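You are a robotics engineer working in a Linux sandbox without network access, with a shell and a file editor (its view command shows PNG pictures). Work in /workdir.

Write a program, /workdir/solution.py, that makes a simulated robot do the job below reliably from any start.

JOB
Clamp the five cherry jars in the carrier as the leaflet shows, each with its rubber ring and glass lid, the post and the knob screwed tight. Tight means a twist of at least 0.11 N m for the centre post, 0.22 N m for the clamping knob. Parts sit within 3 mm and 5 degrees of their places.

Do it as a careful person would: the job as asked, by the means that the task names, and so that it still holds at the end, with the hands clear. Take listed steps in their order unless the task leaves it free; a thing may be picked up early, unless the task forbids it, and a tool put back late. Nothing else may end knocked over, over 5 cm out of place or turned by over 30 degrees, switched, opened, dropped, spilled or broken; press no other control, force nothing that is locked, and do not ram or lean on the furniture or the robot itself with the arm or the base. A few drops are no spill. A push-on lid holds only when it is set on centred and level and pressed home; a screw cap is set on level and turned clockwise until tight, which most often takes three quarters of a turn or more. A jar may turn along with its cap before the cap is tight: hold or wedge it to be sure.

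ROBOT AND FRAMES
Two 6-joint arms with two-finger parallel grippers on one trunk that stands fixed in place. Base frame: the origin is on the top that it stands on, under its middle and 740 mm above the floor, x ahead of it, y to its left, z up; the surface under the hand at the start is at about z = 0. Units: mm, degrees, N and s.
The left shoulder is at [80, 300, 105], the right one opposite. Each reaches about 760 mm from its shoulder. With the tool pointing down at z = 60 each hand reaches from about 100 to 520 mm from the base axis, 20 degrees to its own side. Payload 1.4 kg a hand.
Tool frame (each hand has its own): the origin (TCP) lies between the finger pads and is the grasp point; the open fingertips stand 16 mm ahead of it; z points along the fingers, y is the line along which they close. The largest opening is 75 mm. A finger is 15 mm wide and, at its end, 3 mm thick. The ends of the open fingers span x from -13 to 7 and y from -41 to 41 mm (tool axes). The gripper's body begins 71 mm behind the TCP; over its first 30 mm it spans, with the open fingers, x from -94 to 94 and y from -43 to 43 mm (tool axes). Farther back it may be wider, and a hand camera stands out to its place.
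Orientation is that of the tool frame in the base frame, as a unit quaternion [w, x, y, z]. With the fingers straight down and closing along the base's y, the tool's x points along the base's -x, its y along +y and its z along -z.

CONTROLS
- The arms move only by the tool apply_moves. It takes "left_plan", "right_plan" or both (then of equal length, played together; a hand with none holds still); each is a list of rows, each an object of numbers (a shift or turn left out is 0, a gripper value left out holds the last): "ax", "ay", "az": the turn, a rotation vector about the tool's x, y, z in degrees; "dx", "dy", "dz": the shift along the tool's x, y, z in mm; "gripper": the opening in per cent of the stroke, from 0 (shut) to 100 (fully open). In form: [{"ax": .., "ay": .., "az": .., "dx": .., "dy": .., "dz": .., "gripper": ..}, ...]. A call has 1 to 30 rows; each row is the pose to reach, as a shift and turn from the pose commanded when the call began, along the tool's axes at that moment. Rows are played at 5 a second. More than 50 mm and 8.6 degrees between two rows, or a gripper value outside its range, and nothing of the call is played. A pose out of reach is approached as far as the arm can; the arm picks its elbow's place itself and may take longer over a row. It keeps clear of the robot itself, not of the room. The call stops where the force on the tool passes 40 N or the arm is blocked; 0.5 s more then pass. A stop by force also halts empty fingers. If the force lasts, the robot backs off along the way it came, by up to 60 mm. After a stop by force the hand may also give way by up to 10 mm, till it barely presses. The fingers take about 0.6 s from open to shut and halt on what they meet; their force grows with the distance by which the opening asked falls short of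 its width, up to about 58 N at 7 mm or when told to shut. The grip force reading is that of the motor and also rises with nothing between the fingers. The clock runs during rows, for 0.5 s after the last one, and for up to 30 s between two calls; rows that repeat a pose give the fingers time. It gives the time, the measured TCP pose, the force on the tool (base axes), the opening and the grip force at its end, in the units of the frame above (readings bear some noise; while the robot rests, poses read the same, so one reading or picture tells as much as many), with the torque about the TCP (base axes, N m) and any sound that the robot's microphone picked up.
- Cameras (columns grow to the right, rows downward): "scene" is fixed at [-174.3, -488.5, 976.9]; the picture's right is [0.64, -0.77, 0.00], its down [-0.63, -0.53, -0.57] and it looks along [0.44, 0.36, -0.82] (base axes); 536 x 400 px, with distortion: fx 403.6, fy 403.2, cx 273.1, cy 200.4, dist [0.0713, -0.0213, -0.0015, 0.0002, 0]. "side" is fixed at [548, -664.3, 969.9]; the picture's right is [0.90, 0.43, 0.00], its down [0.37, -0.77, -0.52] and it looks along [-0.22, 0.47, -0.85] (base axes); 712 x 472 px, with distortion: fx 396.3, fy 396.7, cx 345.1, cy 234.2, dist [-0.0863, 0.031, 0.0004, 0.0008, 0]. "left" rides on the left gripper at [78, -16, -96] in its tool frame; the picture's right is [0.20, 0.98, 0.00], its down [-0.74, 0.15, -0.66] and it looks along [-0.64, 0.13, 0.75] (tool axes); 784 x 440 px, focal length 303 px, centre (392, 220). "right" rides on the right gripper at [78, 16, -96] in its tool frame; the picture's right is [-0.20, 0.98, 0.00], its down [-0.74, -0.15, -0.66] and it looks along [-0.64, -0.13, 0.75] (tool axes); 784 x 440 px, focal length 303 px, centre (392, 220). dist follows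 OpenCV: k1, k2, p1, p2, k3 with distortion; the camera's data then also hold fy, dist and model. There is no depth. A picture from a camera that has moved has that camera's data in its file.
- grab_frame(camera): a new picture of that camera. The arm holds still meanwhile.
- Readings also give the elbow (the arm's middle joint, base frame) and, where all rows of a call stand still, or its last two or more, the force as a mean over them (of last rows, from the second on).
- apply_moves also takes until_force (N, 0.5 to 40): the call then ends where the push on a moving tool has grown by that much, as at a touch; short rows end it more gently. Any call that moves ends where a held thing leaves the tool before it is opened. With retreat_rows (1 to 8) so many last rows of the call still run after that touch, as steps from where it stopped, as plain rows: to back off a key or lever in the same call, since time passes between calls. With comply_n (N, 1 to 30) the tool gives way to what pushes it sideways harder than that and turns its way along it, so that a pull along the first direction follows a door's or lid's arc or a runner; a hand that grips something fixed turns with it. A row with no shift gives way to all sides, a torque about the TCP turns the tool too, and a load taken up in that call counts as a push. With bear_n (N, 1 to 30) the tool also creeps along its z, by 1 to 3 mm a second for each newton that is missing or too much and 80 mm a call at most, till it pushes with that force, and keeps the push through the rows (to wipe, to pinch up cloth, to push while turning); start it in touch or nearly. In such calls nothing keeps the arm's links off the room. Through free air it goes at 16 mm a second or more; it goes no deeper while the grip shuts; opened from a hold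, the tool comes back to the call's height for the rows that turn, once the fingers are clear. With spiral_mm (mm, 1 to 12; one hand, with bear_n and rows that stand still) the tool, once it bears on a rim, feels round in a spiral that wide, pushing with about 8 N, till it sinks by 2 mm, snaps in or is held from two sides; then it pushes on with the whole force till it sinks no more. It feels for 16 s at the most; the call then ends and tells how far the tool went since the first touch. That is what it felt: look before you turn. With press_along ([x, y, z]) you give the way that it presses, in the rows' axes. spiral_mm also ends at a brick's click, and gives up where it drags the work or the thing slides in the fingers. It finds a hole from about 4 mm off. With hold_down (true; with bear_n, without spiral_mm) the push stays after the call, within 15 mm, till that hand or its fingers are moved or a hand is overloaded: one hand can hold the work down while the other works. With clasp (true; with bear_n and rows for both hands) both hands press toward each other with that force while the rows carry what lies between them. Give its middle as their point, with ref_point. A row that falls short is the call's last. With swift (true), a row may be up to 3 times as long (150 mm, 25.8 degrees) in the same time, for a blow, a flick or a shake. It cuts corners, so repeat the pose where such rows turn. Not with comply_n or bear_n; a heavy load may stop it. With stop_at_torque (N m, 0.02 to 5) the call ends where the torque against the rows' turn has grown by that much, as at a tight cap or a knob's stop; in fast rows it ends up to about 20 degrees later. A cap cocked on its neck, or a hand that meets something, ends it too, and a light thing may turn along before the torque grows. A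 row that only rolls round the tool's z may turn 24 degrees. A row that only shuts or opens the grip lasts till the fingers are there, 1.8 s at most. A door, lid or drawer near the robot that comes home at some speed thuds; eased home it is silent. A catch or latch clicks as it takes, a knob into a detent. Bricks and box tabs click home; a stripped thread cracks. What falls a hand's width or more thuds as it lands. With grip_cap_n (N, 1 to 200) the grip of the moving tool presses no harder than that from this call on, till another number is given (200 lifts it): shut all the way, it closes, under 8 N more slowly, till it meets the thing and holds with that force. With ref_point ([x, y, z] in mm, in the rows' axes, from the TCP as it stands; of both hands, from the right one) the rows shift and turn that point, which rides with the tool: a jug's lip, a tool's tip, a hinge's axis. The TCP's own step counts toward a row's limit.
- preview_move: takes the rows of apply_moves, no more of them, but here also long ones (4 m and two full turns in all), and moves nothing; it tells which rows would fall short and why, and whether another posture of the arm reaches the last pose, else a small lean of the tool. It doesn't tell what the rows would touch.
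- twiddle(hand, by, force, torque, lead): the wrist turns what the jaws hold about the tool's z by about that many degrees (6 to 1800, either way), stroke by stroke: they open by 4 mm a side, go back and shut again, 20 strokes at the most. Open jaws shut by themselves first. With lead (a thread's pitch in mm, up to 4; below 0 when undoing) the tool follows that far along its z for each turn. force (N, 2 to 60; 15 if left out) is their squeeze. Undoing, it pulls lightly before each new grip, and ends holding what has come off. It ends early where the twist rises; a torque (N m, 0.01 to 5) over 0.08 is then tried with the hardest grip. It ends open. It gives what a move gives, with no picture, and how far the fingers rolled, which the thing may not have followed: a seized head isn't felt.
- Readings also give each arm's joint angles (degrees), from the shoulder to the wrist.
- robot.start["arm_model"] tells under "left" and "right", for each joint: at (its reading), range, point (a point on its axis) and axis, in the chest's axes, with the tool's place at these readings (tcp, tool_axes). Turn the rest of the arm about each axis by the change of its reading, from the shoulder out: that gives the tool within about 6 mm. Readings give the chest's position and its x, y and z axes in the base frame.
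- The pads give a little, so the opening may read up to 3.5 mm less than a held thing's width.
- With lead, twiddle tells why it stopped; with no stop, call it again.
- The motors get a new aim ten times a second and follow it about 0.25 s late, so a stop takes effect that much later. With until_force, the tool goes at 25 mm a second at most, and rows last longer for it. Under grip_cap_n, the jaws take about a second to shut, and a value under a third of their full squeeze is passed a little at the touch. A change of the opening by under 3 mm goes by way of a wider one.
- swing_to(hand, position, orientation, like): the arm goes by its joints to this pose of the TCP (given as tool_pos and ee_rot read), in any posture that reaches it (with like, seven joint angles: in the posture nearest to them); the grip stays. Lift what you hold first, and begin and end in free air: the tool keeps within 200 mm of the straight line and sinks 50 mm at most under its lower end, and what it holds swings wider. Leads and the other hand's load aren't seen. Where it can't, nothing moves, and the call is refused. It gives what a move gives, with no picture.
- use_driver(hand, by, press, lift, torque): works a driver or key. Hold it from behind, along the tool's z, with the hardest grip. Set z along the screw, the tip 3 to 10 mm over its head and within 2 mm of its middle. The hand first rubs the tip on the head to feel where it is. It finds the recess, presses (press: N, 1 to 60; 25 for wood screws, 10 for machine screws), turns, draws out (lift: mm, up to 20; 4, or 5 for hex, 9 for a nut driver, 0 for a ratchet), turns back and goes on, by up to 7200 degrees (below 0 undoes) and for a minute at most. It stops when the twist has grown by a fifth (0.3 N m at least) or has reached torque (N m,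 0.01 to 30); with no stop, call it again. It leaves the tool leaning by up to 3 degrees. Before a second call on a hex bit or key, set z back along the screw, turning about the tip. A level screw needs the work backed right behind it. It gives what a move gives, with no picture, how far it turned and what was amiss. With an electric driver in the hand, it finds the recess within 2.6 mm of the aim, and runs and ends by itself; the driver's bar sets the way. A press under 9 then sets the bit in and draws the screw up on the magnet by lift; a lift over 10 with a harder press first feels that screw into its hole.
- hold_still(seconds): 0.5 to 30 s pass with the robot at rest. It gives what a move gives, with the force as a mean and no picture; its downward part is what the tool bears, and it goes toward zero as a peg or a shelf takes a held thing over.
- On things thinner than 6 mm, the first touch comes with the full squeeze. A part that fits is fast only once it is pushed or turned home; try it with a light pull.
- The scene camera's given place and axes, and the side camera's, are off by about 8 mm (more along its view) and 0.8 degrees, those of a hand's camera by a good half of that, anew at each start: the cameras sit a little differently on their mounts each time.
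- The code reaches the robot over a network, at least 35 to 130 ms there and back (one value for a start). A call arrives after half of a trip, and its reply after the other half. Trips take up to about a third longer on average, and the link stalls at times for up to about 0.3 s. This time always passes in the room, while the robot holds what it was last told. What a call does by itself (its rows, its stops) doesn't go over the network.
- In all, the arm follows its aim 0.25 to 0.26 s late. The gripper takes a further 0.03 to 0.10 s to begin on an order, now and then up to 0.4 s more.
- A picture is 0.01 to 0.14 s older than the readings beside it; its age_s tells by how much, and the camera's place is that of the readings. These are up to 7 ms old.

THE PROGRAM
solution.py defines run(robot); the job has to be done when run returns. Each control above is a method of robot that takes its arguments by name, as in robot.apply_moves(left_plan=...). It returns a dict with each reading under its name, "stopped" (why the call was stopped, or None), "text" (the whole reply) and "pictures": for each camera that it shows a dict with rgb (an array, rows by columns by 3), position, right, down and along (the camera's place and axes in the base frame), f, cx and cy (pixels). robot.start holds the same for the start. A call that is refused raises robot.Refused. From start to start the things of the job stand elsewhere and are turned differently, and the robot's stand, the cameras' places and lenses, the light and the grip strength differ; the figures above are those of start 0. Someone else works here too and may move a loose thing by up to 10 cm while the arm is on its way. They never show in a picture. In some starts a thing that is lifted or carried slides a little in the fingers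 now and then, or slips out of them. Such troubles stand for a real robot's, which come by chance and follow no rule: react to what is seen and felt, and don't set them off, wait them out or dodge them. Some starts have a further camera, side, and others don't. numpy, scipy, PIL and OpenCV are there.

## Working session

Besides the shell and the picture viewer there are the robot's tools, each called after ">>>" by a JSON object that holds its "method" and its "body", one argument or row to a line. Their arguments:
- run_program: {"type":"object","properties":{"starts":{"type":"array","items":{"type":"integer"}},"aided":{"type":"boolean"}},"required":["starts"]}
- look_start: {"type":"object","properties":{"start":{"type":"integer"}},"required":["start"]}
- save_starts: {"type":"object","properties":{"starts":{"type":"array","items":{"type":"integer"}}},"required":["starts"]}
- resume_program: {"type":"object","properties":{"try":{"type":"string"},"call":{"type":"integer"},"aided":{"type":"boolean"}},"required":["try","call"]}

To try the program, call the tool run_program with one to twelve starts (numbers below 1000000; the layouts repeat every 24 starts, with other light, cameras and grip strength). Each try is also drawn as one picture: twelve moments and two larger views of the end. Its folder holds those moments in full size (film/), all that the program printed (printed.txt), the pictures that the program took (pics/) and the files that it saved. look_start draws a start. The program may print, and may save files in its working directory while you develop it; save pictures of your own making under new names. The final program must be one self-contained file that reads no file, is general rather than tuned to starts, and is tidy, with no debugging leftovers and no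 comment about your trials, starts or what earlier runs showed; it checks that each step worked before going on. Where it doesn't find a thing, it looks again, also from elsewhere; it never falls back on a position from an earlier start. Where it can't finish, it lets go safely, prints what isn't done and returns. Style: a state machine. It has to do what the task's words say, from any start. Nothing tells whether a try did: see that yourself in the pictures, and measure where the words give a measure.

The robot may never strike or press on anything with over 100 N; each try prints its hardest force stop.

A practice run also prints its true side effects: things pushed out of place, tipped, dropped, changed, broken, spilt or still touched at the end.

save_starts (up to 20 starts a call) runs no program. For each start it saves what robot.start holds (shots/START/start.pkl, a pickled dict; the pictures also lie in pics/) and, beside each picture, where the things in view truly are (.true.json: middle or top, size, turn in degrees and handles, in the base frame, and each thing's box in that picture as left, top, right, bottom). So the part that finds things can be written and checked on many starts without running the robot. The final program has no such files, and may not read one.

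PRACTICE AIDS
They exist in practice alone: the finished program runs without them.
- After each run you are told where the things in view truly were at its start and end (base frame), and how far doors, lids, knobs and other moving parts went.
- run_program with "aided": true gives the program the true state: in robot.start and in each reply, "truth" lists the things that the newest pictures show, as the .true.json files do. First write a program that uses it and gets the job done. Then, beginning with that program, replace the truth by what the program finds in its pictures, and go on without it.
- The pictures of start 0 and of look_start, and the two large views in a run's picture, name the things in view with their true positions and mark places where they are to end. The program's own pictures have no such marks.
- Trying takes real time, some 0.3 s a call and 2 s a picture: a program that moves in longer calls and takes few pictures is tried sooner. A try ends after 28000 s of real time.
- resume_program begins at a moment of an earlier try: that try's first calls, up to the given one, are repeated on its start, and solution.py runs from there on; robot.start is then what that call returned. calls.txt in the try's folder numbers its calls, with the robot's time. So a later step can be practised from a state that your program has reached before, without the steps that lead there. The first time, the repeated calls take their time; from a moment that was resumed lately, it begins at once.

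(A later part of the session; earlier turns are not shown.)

```bash
cd /workdir && cat src/j_job.py
```

```text
# ---------------------------------------------------------------- the job

# The leaflet's steps, with the height of each part on its holder.
STEPS = {"post": 6.3, "jar": 8., "ring": 65.5, "lid": 67.5, "star": 88.6, "washer": 112.4, "knob": 122.4}
# For the screwed parts: the twist to reach, and the height above their places under which the thread has begun.
TORQUES, THREADS = {"post": .18, "knob": .33}, {"post": 7.2, "knob": 9.2}
SURVEY = np.array([(25, -12, 78, 70, 0, 0), (22, 0, 95, 80, -45, 90), (0, 15, 75, 82, -45, 90), (-6, -16, 104, 83, 10, 85),
                   (-30, 8, 85, 82, -45, 90), (-58, -3, 95, 83, -42, 90), (-88, 12, 72, 82, -40, 105),
                   (-45, -18, 104, 83, -10, -85), (-6, 15, 78, 81, 44, -105)], float)
LOOKOUTS = [(x, y) for y in (0, 200, -200, 400, -400) for x in (220, 400)] + [(120, 140), (120, -140)]
AROUND = (0, 35, 35, 70, 70, 70, 120, 120, 120)
PATIENCE, PECKS, TURNS = 90, 6, 10


def places_for(scene, kind):
    """The places of a kind that are still empty."""
    carrier, raised = scene.one("carrier"), shift(z=STEPS[kind])
    if kind == "jar":
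        places = [Place(carrier, raised @ turn(Z, angle) @ shift(POCKET_RADIUS)) for angle in FIVE]
    else:
        places = [Place(holder, raised) for holder in (scene.all("jar") if kind in ("ring", "lid") else [carrier])]
    return [place for place in places
            if not any(thing.placed and norm(thing.at - place.pose[:3, 3]) < 20 for thing in scene.all(kind))]


def offset_of(thing, place):
    """How far a thing is from its place: sideways, above, in tilt and in the turn that counts."""
    local = inv(place.pose) @ thing.pose
    period = 360 / len(turns_of(thing.kind))
    return np.array([norm(local[:2, 3]), local[2, 3], tilt_of(local), abs(wrap(yaw_of(local), period)) * (period > YAW_STEP)])


def sits(thing, place):
    """Whether a part is in its place, or for a screwed part on its thread."""
    limits = [3, 3 + THREADS.get(thing.kind, 0), 5, 180 if thing.kind == "ring" else 4.5]
    borne_out = (thing.fallen or thing.parent is place.holder) and thing.credit > .5
    return borne_out and (np.abs(offset_of(thing, place)) < limits).all()


def doubt_of(thing):
    """Covariance of a step that a thing may have made unnoticed."""
    kind, yaw = thing.kind, 10 * bool(PERIOD[thing.kind])
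    if isinstance(thing.parent, Arm):
        pads = adjoint(inv(thing.local) @ shift(z=GRIPS[kind].depth))
        sigma = [1.5, .4, 1.5, 1, 2 if kind == "knob" else 5, 4 if kind == "ring" else 1]
        return pads @ np.diag(np.square(sigma)) @ pads.T + np.diag([0, 0, 3. ** 2, 0, 0, 0])
    if thing.fallen:
        return thing.noise([4, 4, 3, 7, 7, 7])
    if thing.parent is None:
        return thing.noise(np.add(flat(7, yaw), [0, 0, 2, 3, 3, 0] if kind == "ring" else 0))
    return thing.noise([0, 0, 1, 0, 0, yaw] if thing.placed else [2.5, 2.5, 3, 6, 6, yaw])


class State(Enum):
    SURVEY = "survey"
    CHOOSE = "choose"
    SEARCH = "search"
    APPROACH = "approach"
    GRASP = "grasp"
    CARRY = "carry"
    TUMBLE = "tumble"
    SEAT = "seat"
    HOOK = "hook"
    RELEASE = "release"
    CHECK = "check"
    STRADDLE = "straddle"
    TIGHTEN = "tighten"
    TWIST = "twist"
    RECOVER = "recover"
    FINISH = "finish"


class Job:
    """The state machine: each state's method does its step and returns the next state."""

    def __init__(self, robot):
        self.scene = Scene()
        self.body = Body(robot, self.scene)
        self.arm = self.thing = self.grasp_pose = self.place = self.stroke = None
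        self.turn, self.patience, self.mishaps, self.searches = 0., PATIENCE, 0, 0
        self.tight, self.twisted, self.shots = set(), [], []

    def run(self, state=State.SURVEY):
        while state:
            self.patience -= 1
            try:
                state = self.step(state)
            except Trouble as trouble:
                print(f"Trouble in the step '{state.value}': {trouble}")
                state = None if state is State.FINISH else State.RECOVER if self.patience > -30 else State.FINISH
        for kind in STEPS:
            if not self.scene.one("carrier") or places_for(self.scene, kind) or kind in TORQUES.keys() - self.tight:
                print(f"Not done: {kind}")

    def step(self, state):
        return getattr(self, state.value)()

    # ------------------------------------------------------------ shared moves

    def use(self, arm):
        """Make an arm the working one; the other is parked."""
        if self.arm not in (arm, None):
            self.body.travel(self.arm, PARKED[self.arm.hand])
        self.arm = arm

    def look(self, *wanted):
        """Take a picture with the working arm; wanted things are also sought a little off their places."""
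        arm, scene, rgb = self.arm, self.scene, self.body.shoot(self.arm)
        picture = scene.picture_of(arm, rgb)
        scene.follow(arm, picture, {thing: doubt_of(thing) for thing in wanted if thing})
        scene.refind(arm, picture)
        return Shot(arm, arm.gap, arm.camera, rgb)

    def holds(self):
        """Whether the gap between the fingers is that of the part."""
        width = GRIPS[self.thing.kind].width
        return max(width - 5.5, 1.5) < self.arm.gap < width + 3

    def watch(self):
        """Look at the held part and at the carrier."""
        self.look(self.thing, self.scene.one("carrier"))
        if not self.holds():
            raise Trouble(f"the {self.thing.kind} is not in the hand")

    def lose(self):
        """Note that the part has left the hand and lies somewhere below."""
        self.arm.held, self.thing.credit, self.searches = None, 0, 0
        self.thing.put(upright([*self.thing.at[:2], 0]), unplaced(self.thing.kind), fallen=True)

    def taking(self, height=0.):
        """Tool pose for the planned grasp, or so far before it."""
        tool = resting(self.thing.pose) @ self.grasp_pose
        return tool @ shift(z=-height) if self.thing.fallen else shift(z=height) @ tool

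    def placing(self, height=0.):
        """Tool pose that has the held thing in its place, or so far above it."""
        return shift(z=height) @ landing(self.thing.kind, self.place, turn(Z, self.turn) @ inv(self.thing.local))

    def highest(self, pose_at, low, high):
        """The posture at the greatest height that leaves the arm some room."""
        qs = self.arm.joints_for(pose_at(np.linspace(high, low, 6)))
        room = np.minimum(joint_room(qs), Room(self.scene, self.arm).clearance(qs) / 2)
        return qs[np.argmax(room > min(3, room.max() - .01))]

    def lower(self, aim, heights):
        """Go down by stages to these heights over aim, till something is in the way; returns how far short the hand stayed."""
        arm, bore = self.arm, self.arm.bears
        for stage, height in enumerate(heights):
            self.body.glide(arm, shift(z=height - heights[stage - 1]) @ arm.pose if stage else shift(z=height) @ aim, 4)
            short = arm.pose[2, 3] - aim[2, 3] - height
            if short + (arm.bears - bore) / 2 > 3.5:
                break
        return max(short, 0)

    @property
    def mouth(self):
        return GRIPS[self.thing.kind].mouth * (self.place.holder is not None)

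    # ------------------------------------------------------------ states

    def survey(self):
        scene, body, shots = self.scene, self.body, []
        for hand, arm in scene.arms.items():
            body.sweep(arm, np.array([arm.q[0], -5, 72, 70, 0, 0]))
            body.sweep(arm, PARKED[hand])
        for hand, arm in scene.arms.items():
            for q in SURVEY:
                body.sweep(arm, MIRRORED[hand] * q)
                shots.append((arm, arm.q, body.shoot(arm)))
            body.sweep(arm, PARKED[hand])
        frontal = shots[::len(SURVEY)]
        scene.survey([shot for i, shot in enumerate(shots) if i % len(SURVEY)] + frontal)
        body.take(body.reply)
        return State.CHOOSE

    def choose(self):
        """Find the first step that is not done, and a way to do it."""
        scene = self.scene
        if self.patience < 0:
            return State.FINISH
        if scene.one("stand") and not scene.one("post"):
            scene.add("post", shift(z=7), [.7, .7, .5, 1, 1, 17], scene.one("stand")).credit = 1
        self.thing = scene.one("carrier")
        if self.thing is None or scene.missed("carrier"):
            return State.SEARCH
        for kind in STEPS:
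            for thing, place in product(scene.all(kind), places_for(scene, kind)):
                if sits(thing, place):
                    if thing.fallen:
                        thing.put(inv(place.holder.pose) @ thing.pose, [1, 1, 1, 1, 1, 3], place.holder)
                    thing.placed, self.patience, self.searches = True, PATIENCE, 0
            places = places_for(scene, kind)
            if places:
                break
            if kind in TORQUES and kind not in self.tight:
                self.thing = scene.one(kind)
                return State.STRADDLE
            if kind == "ring" and not any(lid.placed for lid in scene.all("lid")):
                for ring in scene.all(kind):
                    if ring.placed and abs(yaw_of(ring.local)) > 3.5 and self.twisted.count(ring) < 3:
                        self.twisted.append(ring)
                        self.thing = ring.parent
                        return State.STRADDLE
        else:
            return State.FINISH
        return self.choose_part(kind, places)

    def choose_part(self, kind, places):
        """A part that has gone missing, has fallen or sits badly comes before the others."""
        scene, missed = self.scene, self.scene.missed(kind)
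        things = [thing for thing in scene.all(kind) if not thing.placed and thing not in missed]
        if not things or missed and self.searches < 8:
            self.thing = next(iter(missed), None)
            return State.SEARCH
        for thing in things:
            if any(thing.parent is place.holder for place in places):
                things, places = [thing], [min(places, key=lambda place: offset_of(thing, place)[0])]
                break
        fallen = [thing for thing in things if thing.fallen]
        plan = fallen and plan_for(scene, fallen, places) or plan_for(scene, things, places)
        if plan is None:
            self.thing = things[0]
            self.thing.fallen = True
            return State.SEARCH
        self.use(plan.arm)
        self.shots = []
        self.thing, self.grasp_pose, self.place = plan.thing, plan.grasp, plan.place
        return State.APPROACH

    def search(self):
        """Look from one more place: round where the thing was last, then all over the table."""
        scene, thing, spots = self.scene, self.thing, LOOKOUTS
        if thing:
            spots = [thing.at[:2] + polar(radius, 137 * i) for i, radius in enumerate(AROUND)] + spots
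        arm, posture = lookout(scene, spots[self.searches % len(spots)], 137 * self.searches)
        self.searches += 1
        self.use(arm)
        self.body.travel(arm, posture, gap=OPEN)
        self.shots = self.shots[-4:] + [self.look(thing)]
        if thing and thing.kind in STEPS and thing.credit < .5 and len(self.shots) > 2 and locate(scene, thing, self.shots):
            self.look(thing)
        return State.CHOOSE

    def approach(self):
        thing, planned = self.thing, self.thing.pose
        over, gap = GRIPS[thing.kind].over, (release_gap if thing.fallen else approach_gap)(thing.kind)
        for short in (90, 0):
            self.body.travel(self.arm, self.highest(self.taking, over, over + 15), short, gap)
            self.look(thing)
            change = difference(thing.pose, planned)
            if thing.credit < .5 or norm(change[:3]) > 12 or abs(change[5]) > 12:
                return State.CHOOSE
        return State.GRASP

    def grasp(self):
        body, arm, thing, grip = self.body, self.arm, self.thing, GRIPS[self.thing.kind]
        planned = thing.at
        for height in (grip.over / 2.5, 0):
            body.glide(arm, self.taking(height), 8)
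            self.look(thing)
            if thing.credit < .5 or norm(thing.at - planned) > 8:
                raise Trouble(f"the {thing.kind} is not where it was")
        body.settle(arm, self.taking(), 1.3)
        body.grip(arm, 0, grip.force)
        if not self.holds():
            raise Trouble(f"the fingers missed the {thing.kind}")
        local = inv(arm.pose) @ thing.pose
        local[1, 3] += .8 * (inv(self.grasp_pose)[1, 3] - local[1, 3])
        sigma = [2.5, .8, .8, 2, 1.5, 6] if thing.kind == "ring" else [1, .4, .8, .7, 1.5, 5 * bool(PERIOD[thing.kind])]
        sigma, lift = (np.maximum(sigma, [2, 0, 2, 3, 4, 3]), 70) if thing.fallen else (sigma, grip.lift)
        thing.put(local, sigma, arm)
        arm.held, self.mishaps = thing, 0
        body.rise(arm, lift)
        self.watch()
        return State.CARRY if self.place else State.TUMBLE

    def tumble(self):
        """Let the part go over a bare spot, turned as well as the grip allows, to be found and taken anew."""
        body, arm, thing = self.body, self.arm, self.thing
        tool = dropping(self.scene, arm, thing)
        if tool is None:
            raise Trouble(f"there is nowhere to lay the {thing.kind}")
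        body.travel(arm, arm.joints_for(shift(z=25) @ tool))
        self.watch()
        body.glide(arm, tool, 5)
        body.grip(arm, release_gap(thing.kind))
        thing.tumbles += 1
        self.lose()
        body.glide(arm, tool @ shift(z=-25), 8)
        return State.RECOVER

    def carry(self):
        body, arm, thing, place = self.body, self.arm, self.thing, self.place
        hover, planned, turns = self.mouth + HOVER, place.pose, turns_of(thing.kind)
        table = place_merits(self.scene, arm, thing, place, turn(Z, turns) @ inv(thing.local))
        if not table.any():
            raise Trouble(f"the {thing.kind} cannot be put down as it is held")
        self.turn = turns[table.argmax()]
        for short in (90, 0):
            body.travel(arm, self.highest(self.placing, hover, hover + 20), short)
            self.watch()
            if norm(place.pose[:3, 3] - planned[:3, 3]) > 12:
                return State.CARRY
        body.glide(arm, self.placing(hover), 6)
        self.watch()
        return State.HOOK if thing.kind == "ring" and self.mouth else State.SEAT

    def hook(self):
        """Lower a ring with its far side round the neck, and draw it back against the glass."""
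        body, arm = self.body, self.arm
        outward = (fingertip(self.placing()) - self.place.pose[:3, 3]) / WALL * [1, 1, 0]
        body.glide(arm, shift(*-1.2 * outward) @ self.placing(4), 4)
        self.watch()
        body.glide(arm, shift(*-1.2 * outward) @ self.placing(.3), 3)
        body.glide(arm, shift(*1.3 * outward) @ self.placing(), 2)
        return State.RELEASE

    def seat(self):
        """Lower the part; where it lands on a rim or jams, lift it, aim anew and try again."""
        body, arm, thing, place, mouth = self.body, self.arm, self.thing, self.place, self.mouth
        screwed = mouth and thing.kind in THREADS
        heights = [mouth - 4] if screwed else np.linspace(-1.5, mouth - 3.5, 1 + int((mouth + 2) / 4.5))[::-1]
        for peck in range(PECKS):
            aside = shift(*polar(.7 * (peck > 1), 137 * peck))
            body.glide(arm, aside @ self.placing(mouth + 2), 4)
            body.settle(arm, aside @ self.placing(mouth + 2), .9, 1)
            short = self.lower(aside @ self.placing(), heights)
            self.watch()
            sideways, above, tilt, _ = offset_of(thing, place)
            if screwed:
                down = above + max(sideways - 1, 0) < THREADS[thing.kind] + .1 * peck
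            else:
                down = above < min(mouth / 2 or 8, 6) and (sideways < 3 or not mouth)
            if down and tilt < 4 and not thing.strayed:
                if short > 2 and not screwed:
                    body.glide(arm, shift(z=short - 1) @ arm.pose)
                return State.RELEASE
            body.glide(arm, shift(z=short + max(mouth + 4 - above, 3)) @ arm.pose, 5)
            self.watch()
        raise Trouble(f"the {thing.kind} does not go on")

    def release(self):
        body, arm, thing, place = self.body, self.arm, self.thing, self.place
        body.grip(arm, release_gap(thing.kind))
        local, yaw_sigma = inv(place.pose) @ thing.pose, 3 * bool(PERIOD[thing.kind])
        if place.holder is None:
            at, sigma = [*local[:2, 3], 0], flat(2, yaw_sigma)
        elif thing.kind in THREADS:
            at, sigma = [0, 0, local[2, 3]], [.1, .1, 1, .2, .2, yaw_sigma]
        else:
            at, sigma = [0, 0, 0], [.6, .6, .4, .2, .2, yaw_sigma]
        thing.put(place.local @ upright(at, yaw_of(local) * bool(PERIOD[thing.kind])), sigma, place.holder)
        arm.held = None
        body.rise(arm, GRIPS[thing.kind].over)
        return State.CHECK

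    def check(self):
        """See where the part has come to rest."""
        self.look(self.thing)
        if not self.thing.seen:
            self.body.rise(self.arm, 35)
            self.look(self.thing)
        return State.CHOOSE

    def turning(self, yaw, height=0.):
        """Tool pose at a yaw about the part that is turned, or so far above it."""
        return shift(z=height) @ upright(self.thing.at) @ turn(Z, yaw) @ self.stroke.grasp

    def first_yaw(self):
        """Where the next stroke begins: as far back as may be, on the post's flats, or midway for a jar."""
        first = self.stroke.first
        if self.thing.kind == "jar":
            return (first + self.stroke.last) / 2
        return first - (first - yaw_of(self.thing.pose) - 30) % 60 * (self.thing.kind == "post")

    def straddle(self):
        body, thing = self.body, self.thing
        self.stroke = stroke_for(self.scene, thing)
        if self.stroke.merit <= 0:
            raise Trouble(f"no hand can turn the {thing.kind}")
        self.use(self.stroke.arm)
        over, yaw = GRIPS[thing.kind].over, self.first_yaw()
        body.travel(self.arm, self.highest(lambda height: self.turning(yaw, height), .6 * over, over + 10), 0, approach_gap(thing.kind))
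        self.look(thing)
        body.glide(self.arm, self.turning(yaw, 5), 8)
        self.look(thing)
        return State.TIGHTEN if thing.kind in TORQUES else State.TWIST

    def swing(self, start, end, press, step):
        """Rows that take the hand round the part."""
        return paced(self.arm.hand, self.arm.joints_for(self.turning(np.linspace(start, end, 25), -press)), step)

    def tighten(self):
        """Stroke by stroke, till the twist rises again at once in a fresh grip."""
        body, arm, thing, kind = self.body, self.arm, self.thing, self.thing.kind
        risen, yaw, total = False, self.first_yaw(), 0
        while total < 360 * TURNS:
            body.glide(arm, self.turning(yaw))
            body.settle(arm, self.turning(yaw), 2, 1)
            body.grip(arm, 0, 40)
            if abs(arm.gap - GRIPS[kind].width) > 4:
                raise Trouble(f"the fingers missed the {kind}")
            before = yaw_of(arm.pose @ inv(self.stroke.grasp))
            rows = self.swing(yaw, self.stroke.last, 1.5, 12 if risen else 40)
            stopped = body.attempt(arm, rows, stop_at_torque=TORQUES[kind])
            after = yaw_of(arm.pose @ inv(self.stroke.grasp))
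            turned = (before - after + 30) % 360 - 30
            total += max(turned, 45)
            thing.local = thing.local @ turn(Z, wrap(after - 30 - yaw_of(thing.pose), 60))
            thing.loosen([0, 0, .4, 0, 0, 5 * bool(PERIOD[kind])])
            thing.parent.loosen(flat(1, .7))
            body.grip(arm, release_gap(kind))
            self.look(thing, thing.parent)
            again, risen = risen and turned < 25, "torque" in (stopped or "")
            if risen and again and thing.local[2, 3] < STEPS[kind] + 4:
                self.tight.add(kind)
                self.patience = PATIENCE
                body.rise(arm, GRIPS[kind].over)
                return State.CHOOSE
            reached, yaw = yaw - turned, self.first_yaw()
            body.play(arm, self.swing(reached, yaw, 0, 40))
        self.patience -= 30
        raise Trouble(f"the {kind} does not get tight")

    def twist(self):
        """Turn a jar in its pocket till its ring's tab points outward."""
        body, arm, ring, yaw = self.body, self.arm, self.twisted[-1], self.first_yaw()
        body.glide(arm, self.turning(yaw))
        body.settle(arm, self.turning(yaw), 1.3)
        body.grip(arm, 0, 20)
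        before = yaw_of(arm.pose @ inv(self.stroke.grasp))
        body.play(arm, self.swing(yaw, np.clip(yaw - yaw_of(ring.local), self.stroke.last, self.stroke.first), 0, 15))
        ring.local = turn(Z, yaw_of(arm.pose @ inv(self.stroke.grasp)) - before) @ ring.local
        ring.loosen(flat(.3, 2))
        body.grip(arm, release_gap("jar"))
        body.rise(arm, GRIPS["jar"].over)
        self.look(ring)
        return State.CHOOSE

    def recover(self):
        """Get clear; go on with the part if it is still in the hand, else let go and see how things stand."""
        body, arm, thing = self.body, self.arm, self.thing
        if arm is None:
            return State.FINISH
        self.mishaps += 1
        if arm.held and self.holds():
            body.rise(arm, 12 + (self.mouth if self.place and offset_of(thing, self.place)[0] < 20 else 0))
            self.look(thing)
            if self.mishaps > 1 or self.patience < 0:
                self.place = halfway_stop(self.scene, arm, thing)
            return State.CARRY if self.place else State.TUMBLE
        body.grip(arm, arm.gap + 10)
        if arm.held:
            self.lose()
        body.rise(arm, 45)
        self.shots = [self.look()]
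        return State.CHOOSE

    def finish(self):
        """Set down what is still held, and leave the hands clear."""
        body, arm = self.body, self.arm
        if arm and arm.held:
            way = arm.joints_for(shift(z=np.linspace(0, -arm.held.at[2] - 5, 20)) @ arm.pose)
            body.attempt(arm, paced(arm.hand, np.vstack([arm.q, way[joint_room(way) > 0]]), 5), until_force=10)
            body.grip(arm, arm.gap + 10)
            arm.held.put(arm.held.pose, flat(5))
            arm.held = None
            body.rise(arm, 60)
        self.use(None)


def run(robot):
    Job(robot).run()
```

```bash
cd /workdir && cat src/a_kin.py src/b_solids.py src/c_parts.py
```

```text
"""Clamp five cherry jars in their carrier: post, jars, rings, lids, star, washer, knob.

Units are mm and degrees; poses are 4x4 matrices in the base frame unless said otherwise.
"""
from enum import Enum
from itertools import product
from typing import NamedTuple

import cv2
import numpy as np
from scipy.sparse.csgraph import dijkstra
from scipy.spatial.transform import Rotation

# ---------------------------------------------------------------- poses

UP = np.array([0., 0., 1.])
X, Y, Z = 0, 1, 2


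def turn(axis, angle):
    """Pose (or stack of poses) that turns about a coordinate axis."""
    a = np.radians(angle)
    i, j = (axis + 1) % 3, (axis + 2) % 3
    T = np.tile(np.eye(4), np.shape(a) + (1, 1))
    T[..., i, i] = T[..., j, j] = np.cos(a)
    T[..., j, i] = np.sin(a)
    T[..., i, j] = -np.sin(a)
    return T


def shift(x=0., y=0., z=0.):
    """Pose (or stack of poses) that shifts."""
    p = np.stack(np.broadcast_arrays(x, y, z), -1)
    T = np.tile(np.eye(4), p.shape[:-1] + (1, 1))
    T[..., :3, 3] = p
    return T


def pose_of(v):
    """Pose from a shift and a rotation vector."""
    T = shift(*v[:3])
    T[:3, :3] = cv2.Rodrigues(np.radians(np.asarray(v[3:], float)))[0]
    return T


def vector_of(T):
    """Shift and rotation vector of a pose."""
    return np.concatenate([T[..., :3, 3], Rotation.from_matrix(T[..., :3, :3]).as_rotvec(degrees=True)], -1)


def inv(T):
    return np.linalg.inv(T)


def apply(T, points):
    return points @ np.swapaxes(T[..., :3, :3], -1, -2) + T[..., None, :3, 3]


def nudged(T, v):
    """Pose T shifted and turned about its own origin by v, in the outer axes."""
    out = pose_of(np.r_[0, 0, 0, v[3:]]) @ T
    out[:3, 3] = T[:3, 3] + v[:3]
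    return out


def difference(A, B):
    """The v for which nudged(B, v) is A."""
    v = vector_of(A @ inv(B))
    v[..., :3] = A[..., :3, 3] - B[..., :3, 3]
    return v


def adjoint(T):
    """Matrix that takes a small step in T's axes into the outer axes."""
    A = np.kron(np.eye(2), T[:3, :3])
    A[:3, 3:] = np.radians(np.cross(T[:3, 3], T[:3, :3].T).T)
    return A


def norm(v):
    return np.linalg.norm(v, axis=-1)


def wrap(angle, period=360.):
    return (angle + period / 2) % period - period / 2


def polar(radius, angle):
    return radius * np.array([np.cos(np.radians(angle)), np.sin(np.radians(angle))])


def bearing(v):
    return np.degrees(np.arctan2(v[..., 1], v[..., 0]))


def yaw_of(T):
    return bearing(T[..., :3, 0])


def tilt_of(T):
    return np.degrees(np.arccos(np.clip(T[..., 2, 2], -1, 1)))


def upright(p, yaw=0.):
    return shift(*p) @ turn(Z, yaw)


# ---------------------------------------------------------------- arm kinematics

SIDE = {"left": 1, "right": -1}
OTHER = {"left": "right", "right": "left"}
DOWN = turn(Y, 180)
WRIST_TO_TCP = np.array([44., 0., 166.3])
UPPER_ARM, FOREARM, WRIST_LINK = 264., np.array([245., 60.]), 74.
Q_LOW = np.array([-140., -85., 8., -88., -88., -118.])
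Q_HIGH = np.array([140., 115., 172., 88., 88., 118.])
CAMERA = pose_of([78.2, 16.2, -96.5, -29.501, -36.25, 96.817])


def base_of(hand):
    return np.array([60., 300. * SIDE[hand], 105.])


def joints_of(hand, reading):
    """The six joint angles, signed as for the right arm."""
    m = -SIDE[hand]
    return np.array([m * reading[0], reading[1], reading[3], reading[4], m * (reading[5] - 90), m * reading[6]])


def links(hand, q):
    """Frames of the six joints and of the tool."""
    q = np.asarray(q, float)
    frames = [shift(*base_of(hand)) @ turn(Z, q[..., 0])]
    frames.append(frames[-1] @ shift(20) @ turn(Y, q[..., 1]))
    frames.append(frames[-1] @ shift(z=UPPER_ARM) @ turn(Y, q[..., 2] - 90))
    frames.append(frames[-1] @ shift(FOREARM[0], 0, FOREARM[1]) @ turn(Y, q[..., 3] - 90))
    frames.append(frames[-1] @ shift(z=-WRIST_LINK) @ turn(X, -q[..., 4]))
    frames.append(frames[-1] @ turn(Z, -q[..., 5]))
    frames.append(frames[-1] @ DOWN @ shift(*WRIST_TO_TCP))
    return frames


def forward(hand, q):
    return links(hand, q)[-1]


def inverse(hand, T):
    """Joint angles for a tool pose (or a stack of them); NaN where it is too far."""
    w = T[..., :3, 3] - T[..., :3, :3] @ WRIST_TO_TCP - base_of(hand)
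    q1 = bearing(w)
    M = turn(Z, -q1) @ T @ DOWN
    q5 = np.arcsin(np.clip(M[..., 1, 2], -1, 1))
    q6 = -np.arctan2(M[..., 1, 0], M[..., 1, 1])
    pitch = np.arctan2(M[..., 0, 2], M[..., 2, 2])
    out = np.hypot(w[..., 0], w[..., 1]) - 20 + WRIST_LINK * np.sin(pitch)
    up = w[..., 2] + WRIST_LINK * np.cos(pitch)
    fore = norm(FOREARM)
    c = (out ** 2 + up ** 2 - UPPER_ARM ** 2 - fore ** 2) / (2 * UPPER_ARM * fore)
    elbow = np.arccos(np.where(np.abs(c) < 1, c, np.nan))
    q2 = np.arctan2(out, up) - np.arctan2(fore * np.sin(elbow), UPPER_ARM + fore * np.cos(elbow))
    q3 = elbow + np.arctan2(FOREARM[1], FOREARM[0])
    return np.degrees(np.stack([np.radians(q1), q2, q3, pitch + np.pi - q2 - q3, q5, q6], -1))


def joint_room(q):
    """Degrees to the nearest joint limit; a nearly stretched elbow counts as one."""
    room = np.minimum((q - Q_LOW).min(-1), (Q_HIGH - q).min(-1))
    return np.nan_to_num(np.minimum(room, q[..., 2] - 30), nan=-99.)


# ---------------------------------------------------------------- solids

class Tube:
    """Upright cylinder, with or without a bore."""

    def __init__(self, radius, bottom, top, bore=0., at=(0., 0.), step=2.5):
        self.radius, self.bottom, self.top, self.bore, self.step = radius, bottom, top, bore, step
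        self.at = np.array([at[0], at[1], 0.])

    def hit(self, eye, rays):
        """Multiple of each ray at which it meets the solid; inf for a miss."""
        eye = eye - self.at
        down = np.where(np.abs(rays[:, 2]) < 1e-9, 1e-9, rays[:, 2])
        low, high = (self.bottom - eye[2]) / down, (self.top - eye[2]) / down
        flat = (rays[:, :2] ** 2).sum(1) + 1e-12
        mid = -(rays[:, :2] @ eye[:2]) / flat
        offset = mid ** 2 - eye[:2] @ eye[:2] / flat
        half = np.sqrt(np.maximum(offset + self.radius ** 2 / flat, 0))
        enter = np.maximum(np.minimum(low, high), mid - half)
        leave = np.minimum(np.maximum(low, high), mid + half)
        half = np.sqrt(np.maximum(offset + self.bore ** 2 / flat, 0))
        enter = np.where(np.abs(enter - mid) < half, mid + half, enter)
        return np.where((enter < leave) & (enter > 0), enter, np.inf)

    def edges(self, eye):
        """Points and tangents of the rims and of the sides as seen from eye."""
        points, tangents = [], []
        for radius in (self.radius, self.bore):
            count = max(int(2 * np.pi * radius / self.step), 20) if radius else 0
            x, y = polar(1, np.linspace(1, 361, count, endpoint=False))
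            for z in (self.bottom, self.top):
                points.append(np.c_[radius * x, radius * y, np.full(count, z)])
                tangents.append(np.c_[-y, x, 0 * x])
        eye = eye - self.at
        half = np.degrees(np.arccos(min(self.radius / (norm(eye[:2]) + 1e-9), 1)))
        for angle in (bearing(eye) - half, bearing(eye) + half):
            foot = polar(self.radius, angle)
            side = segment([*foot, self.bottom], [*foot, self.top], self.step)
            points.append(side[0])
            tangents.append(side[1])
        return np.vstack(points) + self.at, np.vstack(tangents)


class Glass(Tube):
    """A cylinder that has edges but hides nothing."""

    def hit(self, eye, rays):
        return np.full(len(rays), np.inf)


class Filling(Tube):
    """A cylinder behind glass, of which only the silhouette shows."""


class Prism:
    """Upright prism on a convex, anticlockwise polygon."""

    def __init__(self, corners, bottom, top, step=2.5):
        corners = np.array(corners, float)
        sides = np.roll(corners, -1, 0) - corners
        self.normals = np.vstack([np.c_[sides[:, 1], -sides[:, 0], 0 * sides[:, 0]] / norm(sides)[:, None], UP, -UP])
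        self.offsets = np.r_[(self.normals[:-2, :2] * corners).sum(1), top, -bottom]
        lines = [segment([*a, z0], [*b, z1], step) for a, side in zip(corners, sides)
                 for b, z0, z1 in ((a + side, bottom, bottom), (a + side, top, top), (a, bottom, top))]
        self.lines = tuple(np.vstack(part) for part in zip(*lines))

    def hit(self, eye, rays):
        slope = rays @ self.normals.T
        slope = np.where(np.abs(slope) < 1e-9, 1e-9, slope)
        cut = (self.offsets - self.normals @ eye) / slope
        enter, leave = np.where(slope < 0, cut, -np.inf).max(1), np.where(slope > 0, cut, np.inf).min(1)
        return np.where((enter < leave) & (enter > 0), enter, np.inf)

    def edges(self, eye):
        return self.lines


def segment(a, b, step):
    """Evenly spaced points between a and b, and their tangents."""
    a, b = np.array(a, float), np.array(b, float)
    count = max(int(norm(b - a) / step), 1)
    return a + np.outer((np.arange(count) + .5) / count, b - a), np.tile((b - a) / norm(b - a), (count, 1))


def bar(start, end, width, angle=0.):
    """Corners of a rectangle that runs outward in the direction angle."""
    along, across = polar(1, angle), polar(width / 2, angle + 90)
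    return [start * along - across, end * along - across, end * along + across, start * along + across]


def first_hit(solids, eye, rays):
    return np.min([solid.hit(eye, rays) for solid in solids], 0)


# ---------------------------------------------------------------- the parts, each in a frame at the middle of its underside

FIVE = np.arange(5) * 72.
POCKET_RADIUS, RACK_HEIGHT = 66., 16.
POCKETS = polar(POCKET_RADIUS, FIVE).T

SOLIDS = {
    "carrier": [Tube(103, 0, 8, step=5), Tube(3.7, 8, 14.2)] + [Tube(32.1, 8, 22, 29, at, 4) for at in POCKETS],
    "jar": [Filling(25.6, 4, 61.2), Filling(19.5, 61.2, 70), Glass(28, 0, 65), Glass(22.2, 65, 72.5)],
    "ring": [Tube(28.5, 0, 3, 23), Prism(bar(26.5, 37.5, 11.7), 0, 3, 1.5)],
    "lid": [Tube(28.4, .7, 13)],
    "star": [Tube(14.05, 4.3, 24, 4.5)] + [Prism(bar(10, POCKET_RADIUS, 13.8, angle), 4.3, 6.7, 5) for angle in FIVE]
            + [Tube(11.8, 1.5, 6.8, 0, at, 3) for at in POCKETS],
    "washer": [Tube(12, 0, 10, 4.1, step=1.5)],
    "knob": [Tube(18.2, 12.7, 24, step=2), Tube(10.7, 0, 12.7, step=2)],
    "stand": [Tube(27.8, 0, 7), Tube(20, 7, 24, 11.7)],
    "post": [Prism(polar(10.5, np.arange(0, 360, 60)).T, 0, 79), Tube(3.65, 79, 123.7, step=2)],
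}
# Upright columns (x, y, radius, top) that cover each kind.
COLUMNS = {
    "carrier": [(0, 0, 103, 8), (0, 0, 4, 14.5)] + [(*at, 32.5, 22) for at in POCKETS],
    "jar": [(0, 0, 28, 66), (0, 0, 22.5, 75)],
    "ring": [(0, 0, 28.5, 3), (32, 0, 7.5, 3)],
    "lid": [(0, 0, 28.5, 13)],
    "star": [(0, 0, 14, 24)] + [(*polar(r, angle), width, 7) for angle in FIVE
                                for r, width in ((24, 7), (36, 7), (48, 7), (66, 11.5))],
    "washer": [(0, 0, 12, 10)],
    "knob": [(0, 0, 18.5, 24)],
    "stand": [(0, 0, 28, 7), (0, 0, 20, 24)],
    "post": [(0, 0, 10.5, 79), (0, 0, 5, 124)],
}
RADIUS = {kind: max(np.hypot(x, y) + radius for x, y, radius, _ in columns) for kind, columns in COLUMNS.items()}
RADIUS["ring"] = 29.
HEIGHT = {kind: max(column[3] for column in columns) for kind, columns in COLUMNS.items()}
COUNT = {kind: 5 if kind in ("jar", "ring", "lid") else 1 for kind in SOLIDS}
# The turn after which a kind looks the same again; 0 for round ones.
PERIOD = dict.fromkeys(SOLIDS, 0) | {"carrier": 72, "ring": 360, "star": 72, "post": 60}
# How much less sharp than usual a kind's outline is, and how much later than its nearness suggests it is measured.
VAGUE = {"jar": 2, "stand": 2, "lid": 1.5, "post": 1.5, "knob": 1.5, "star": 1.3}
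TRICKY = {"post": 4, "jar": 2, "stand": 2, "knob": 1.5, "washer": 1.5}
```

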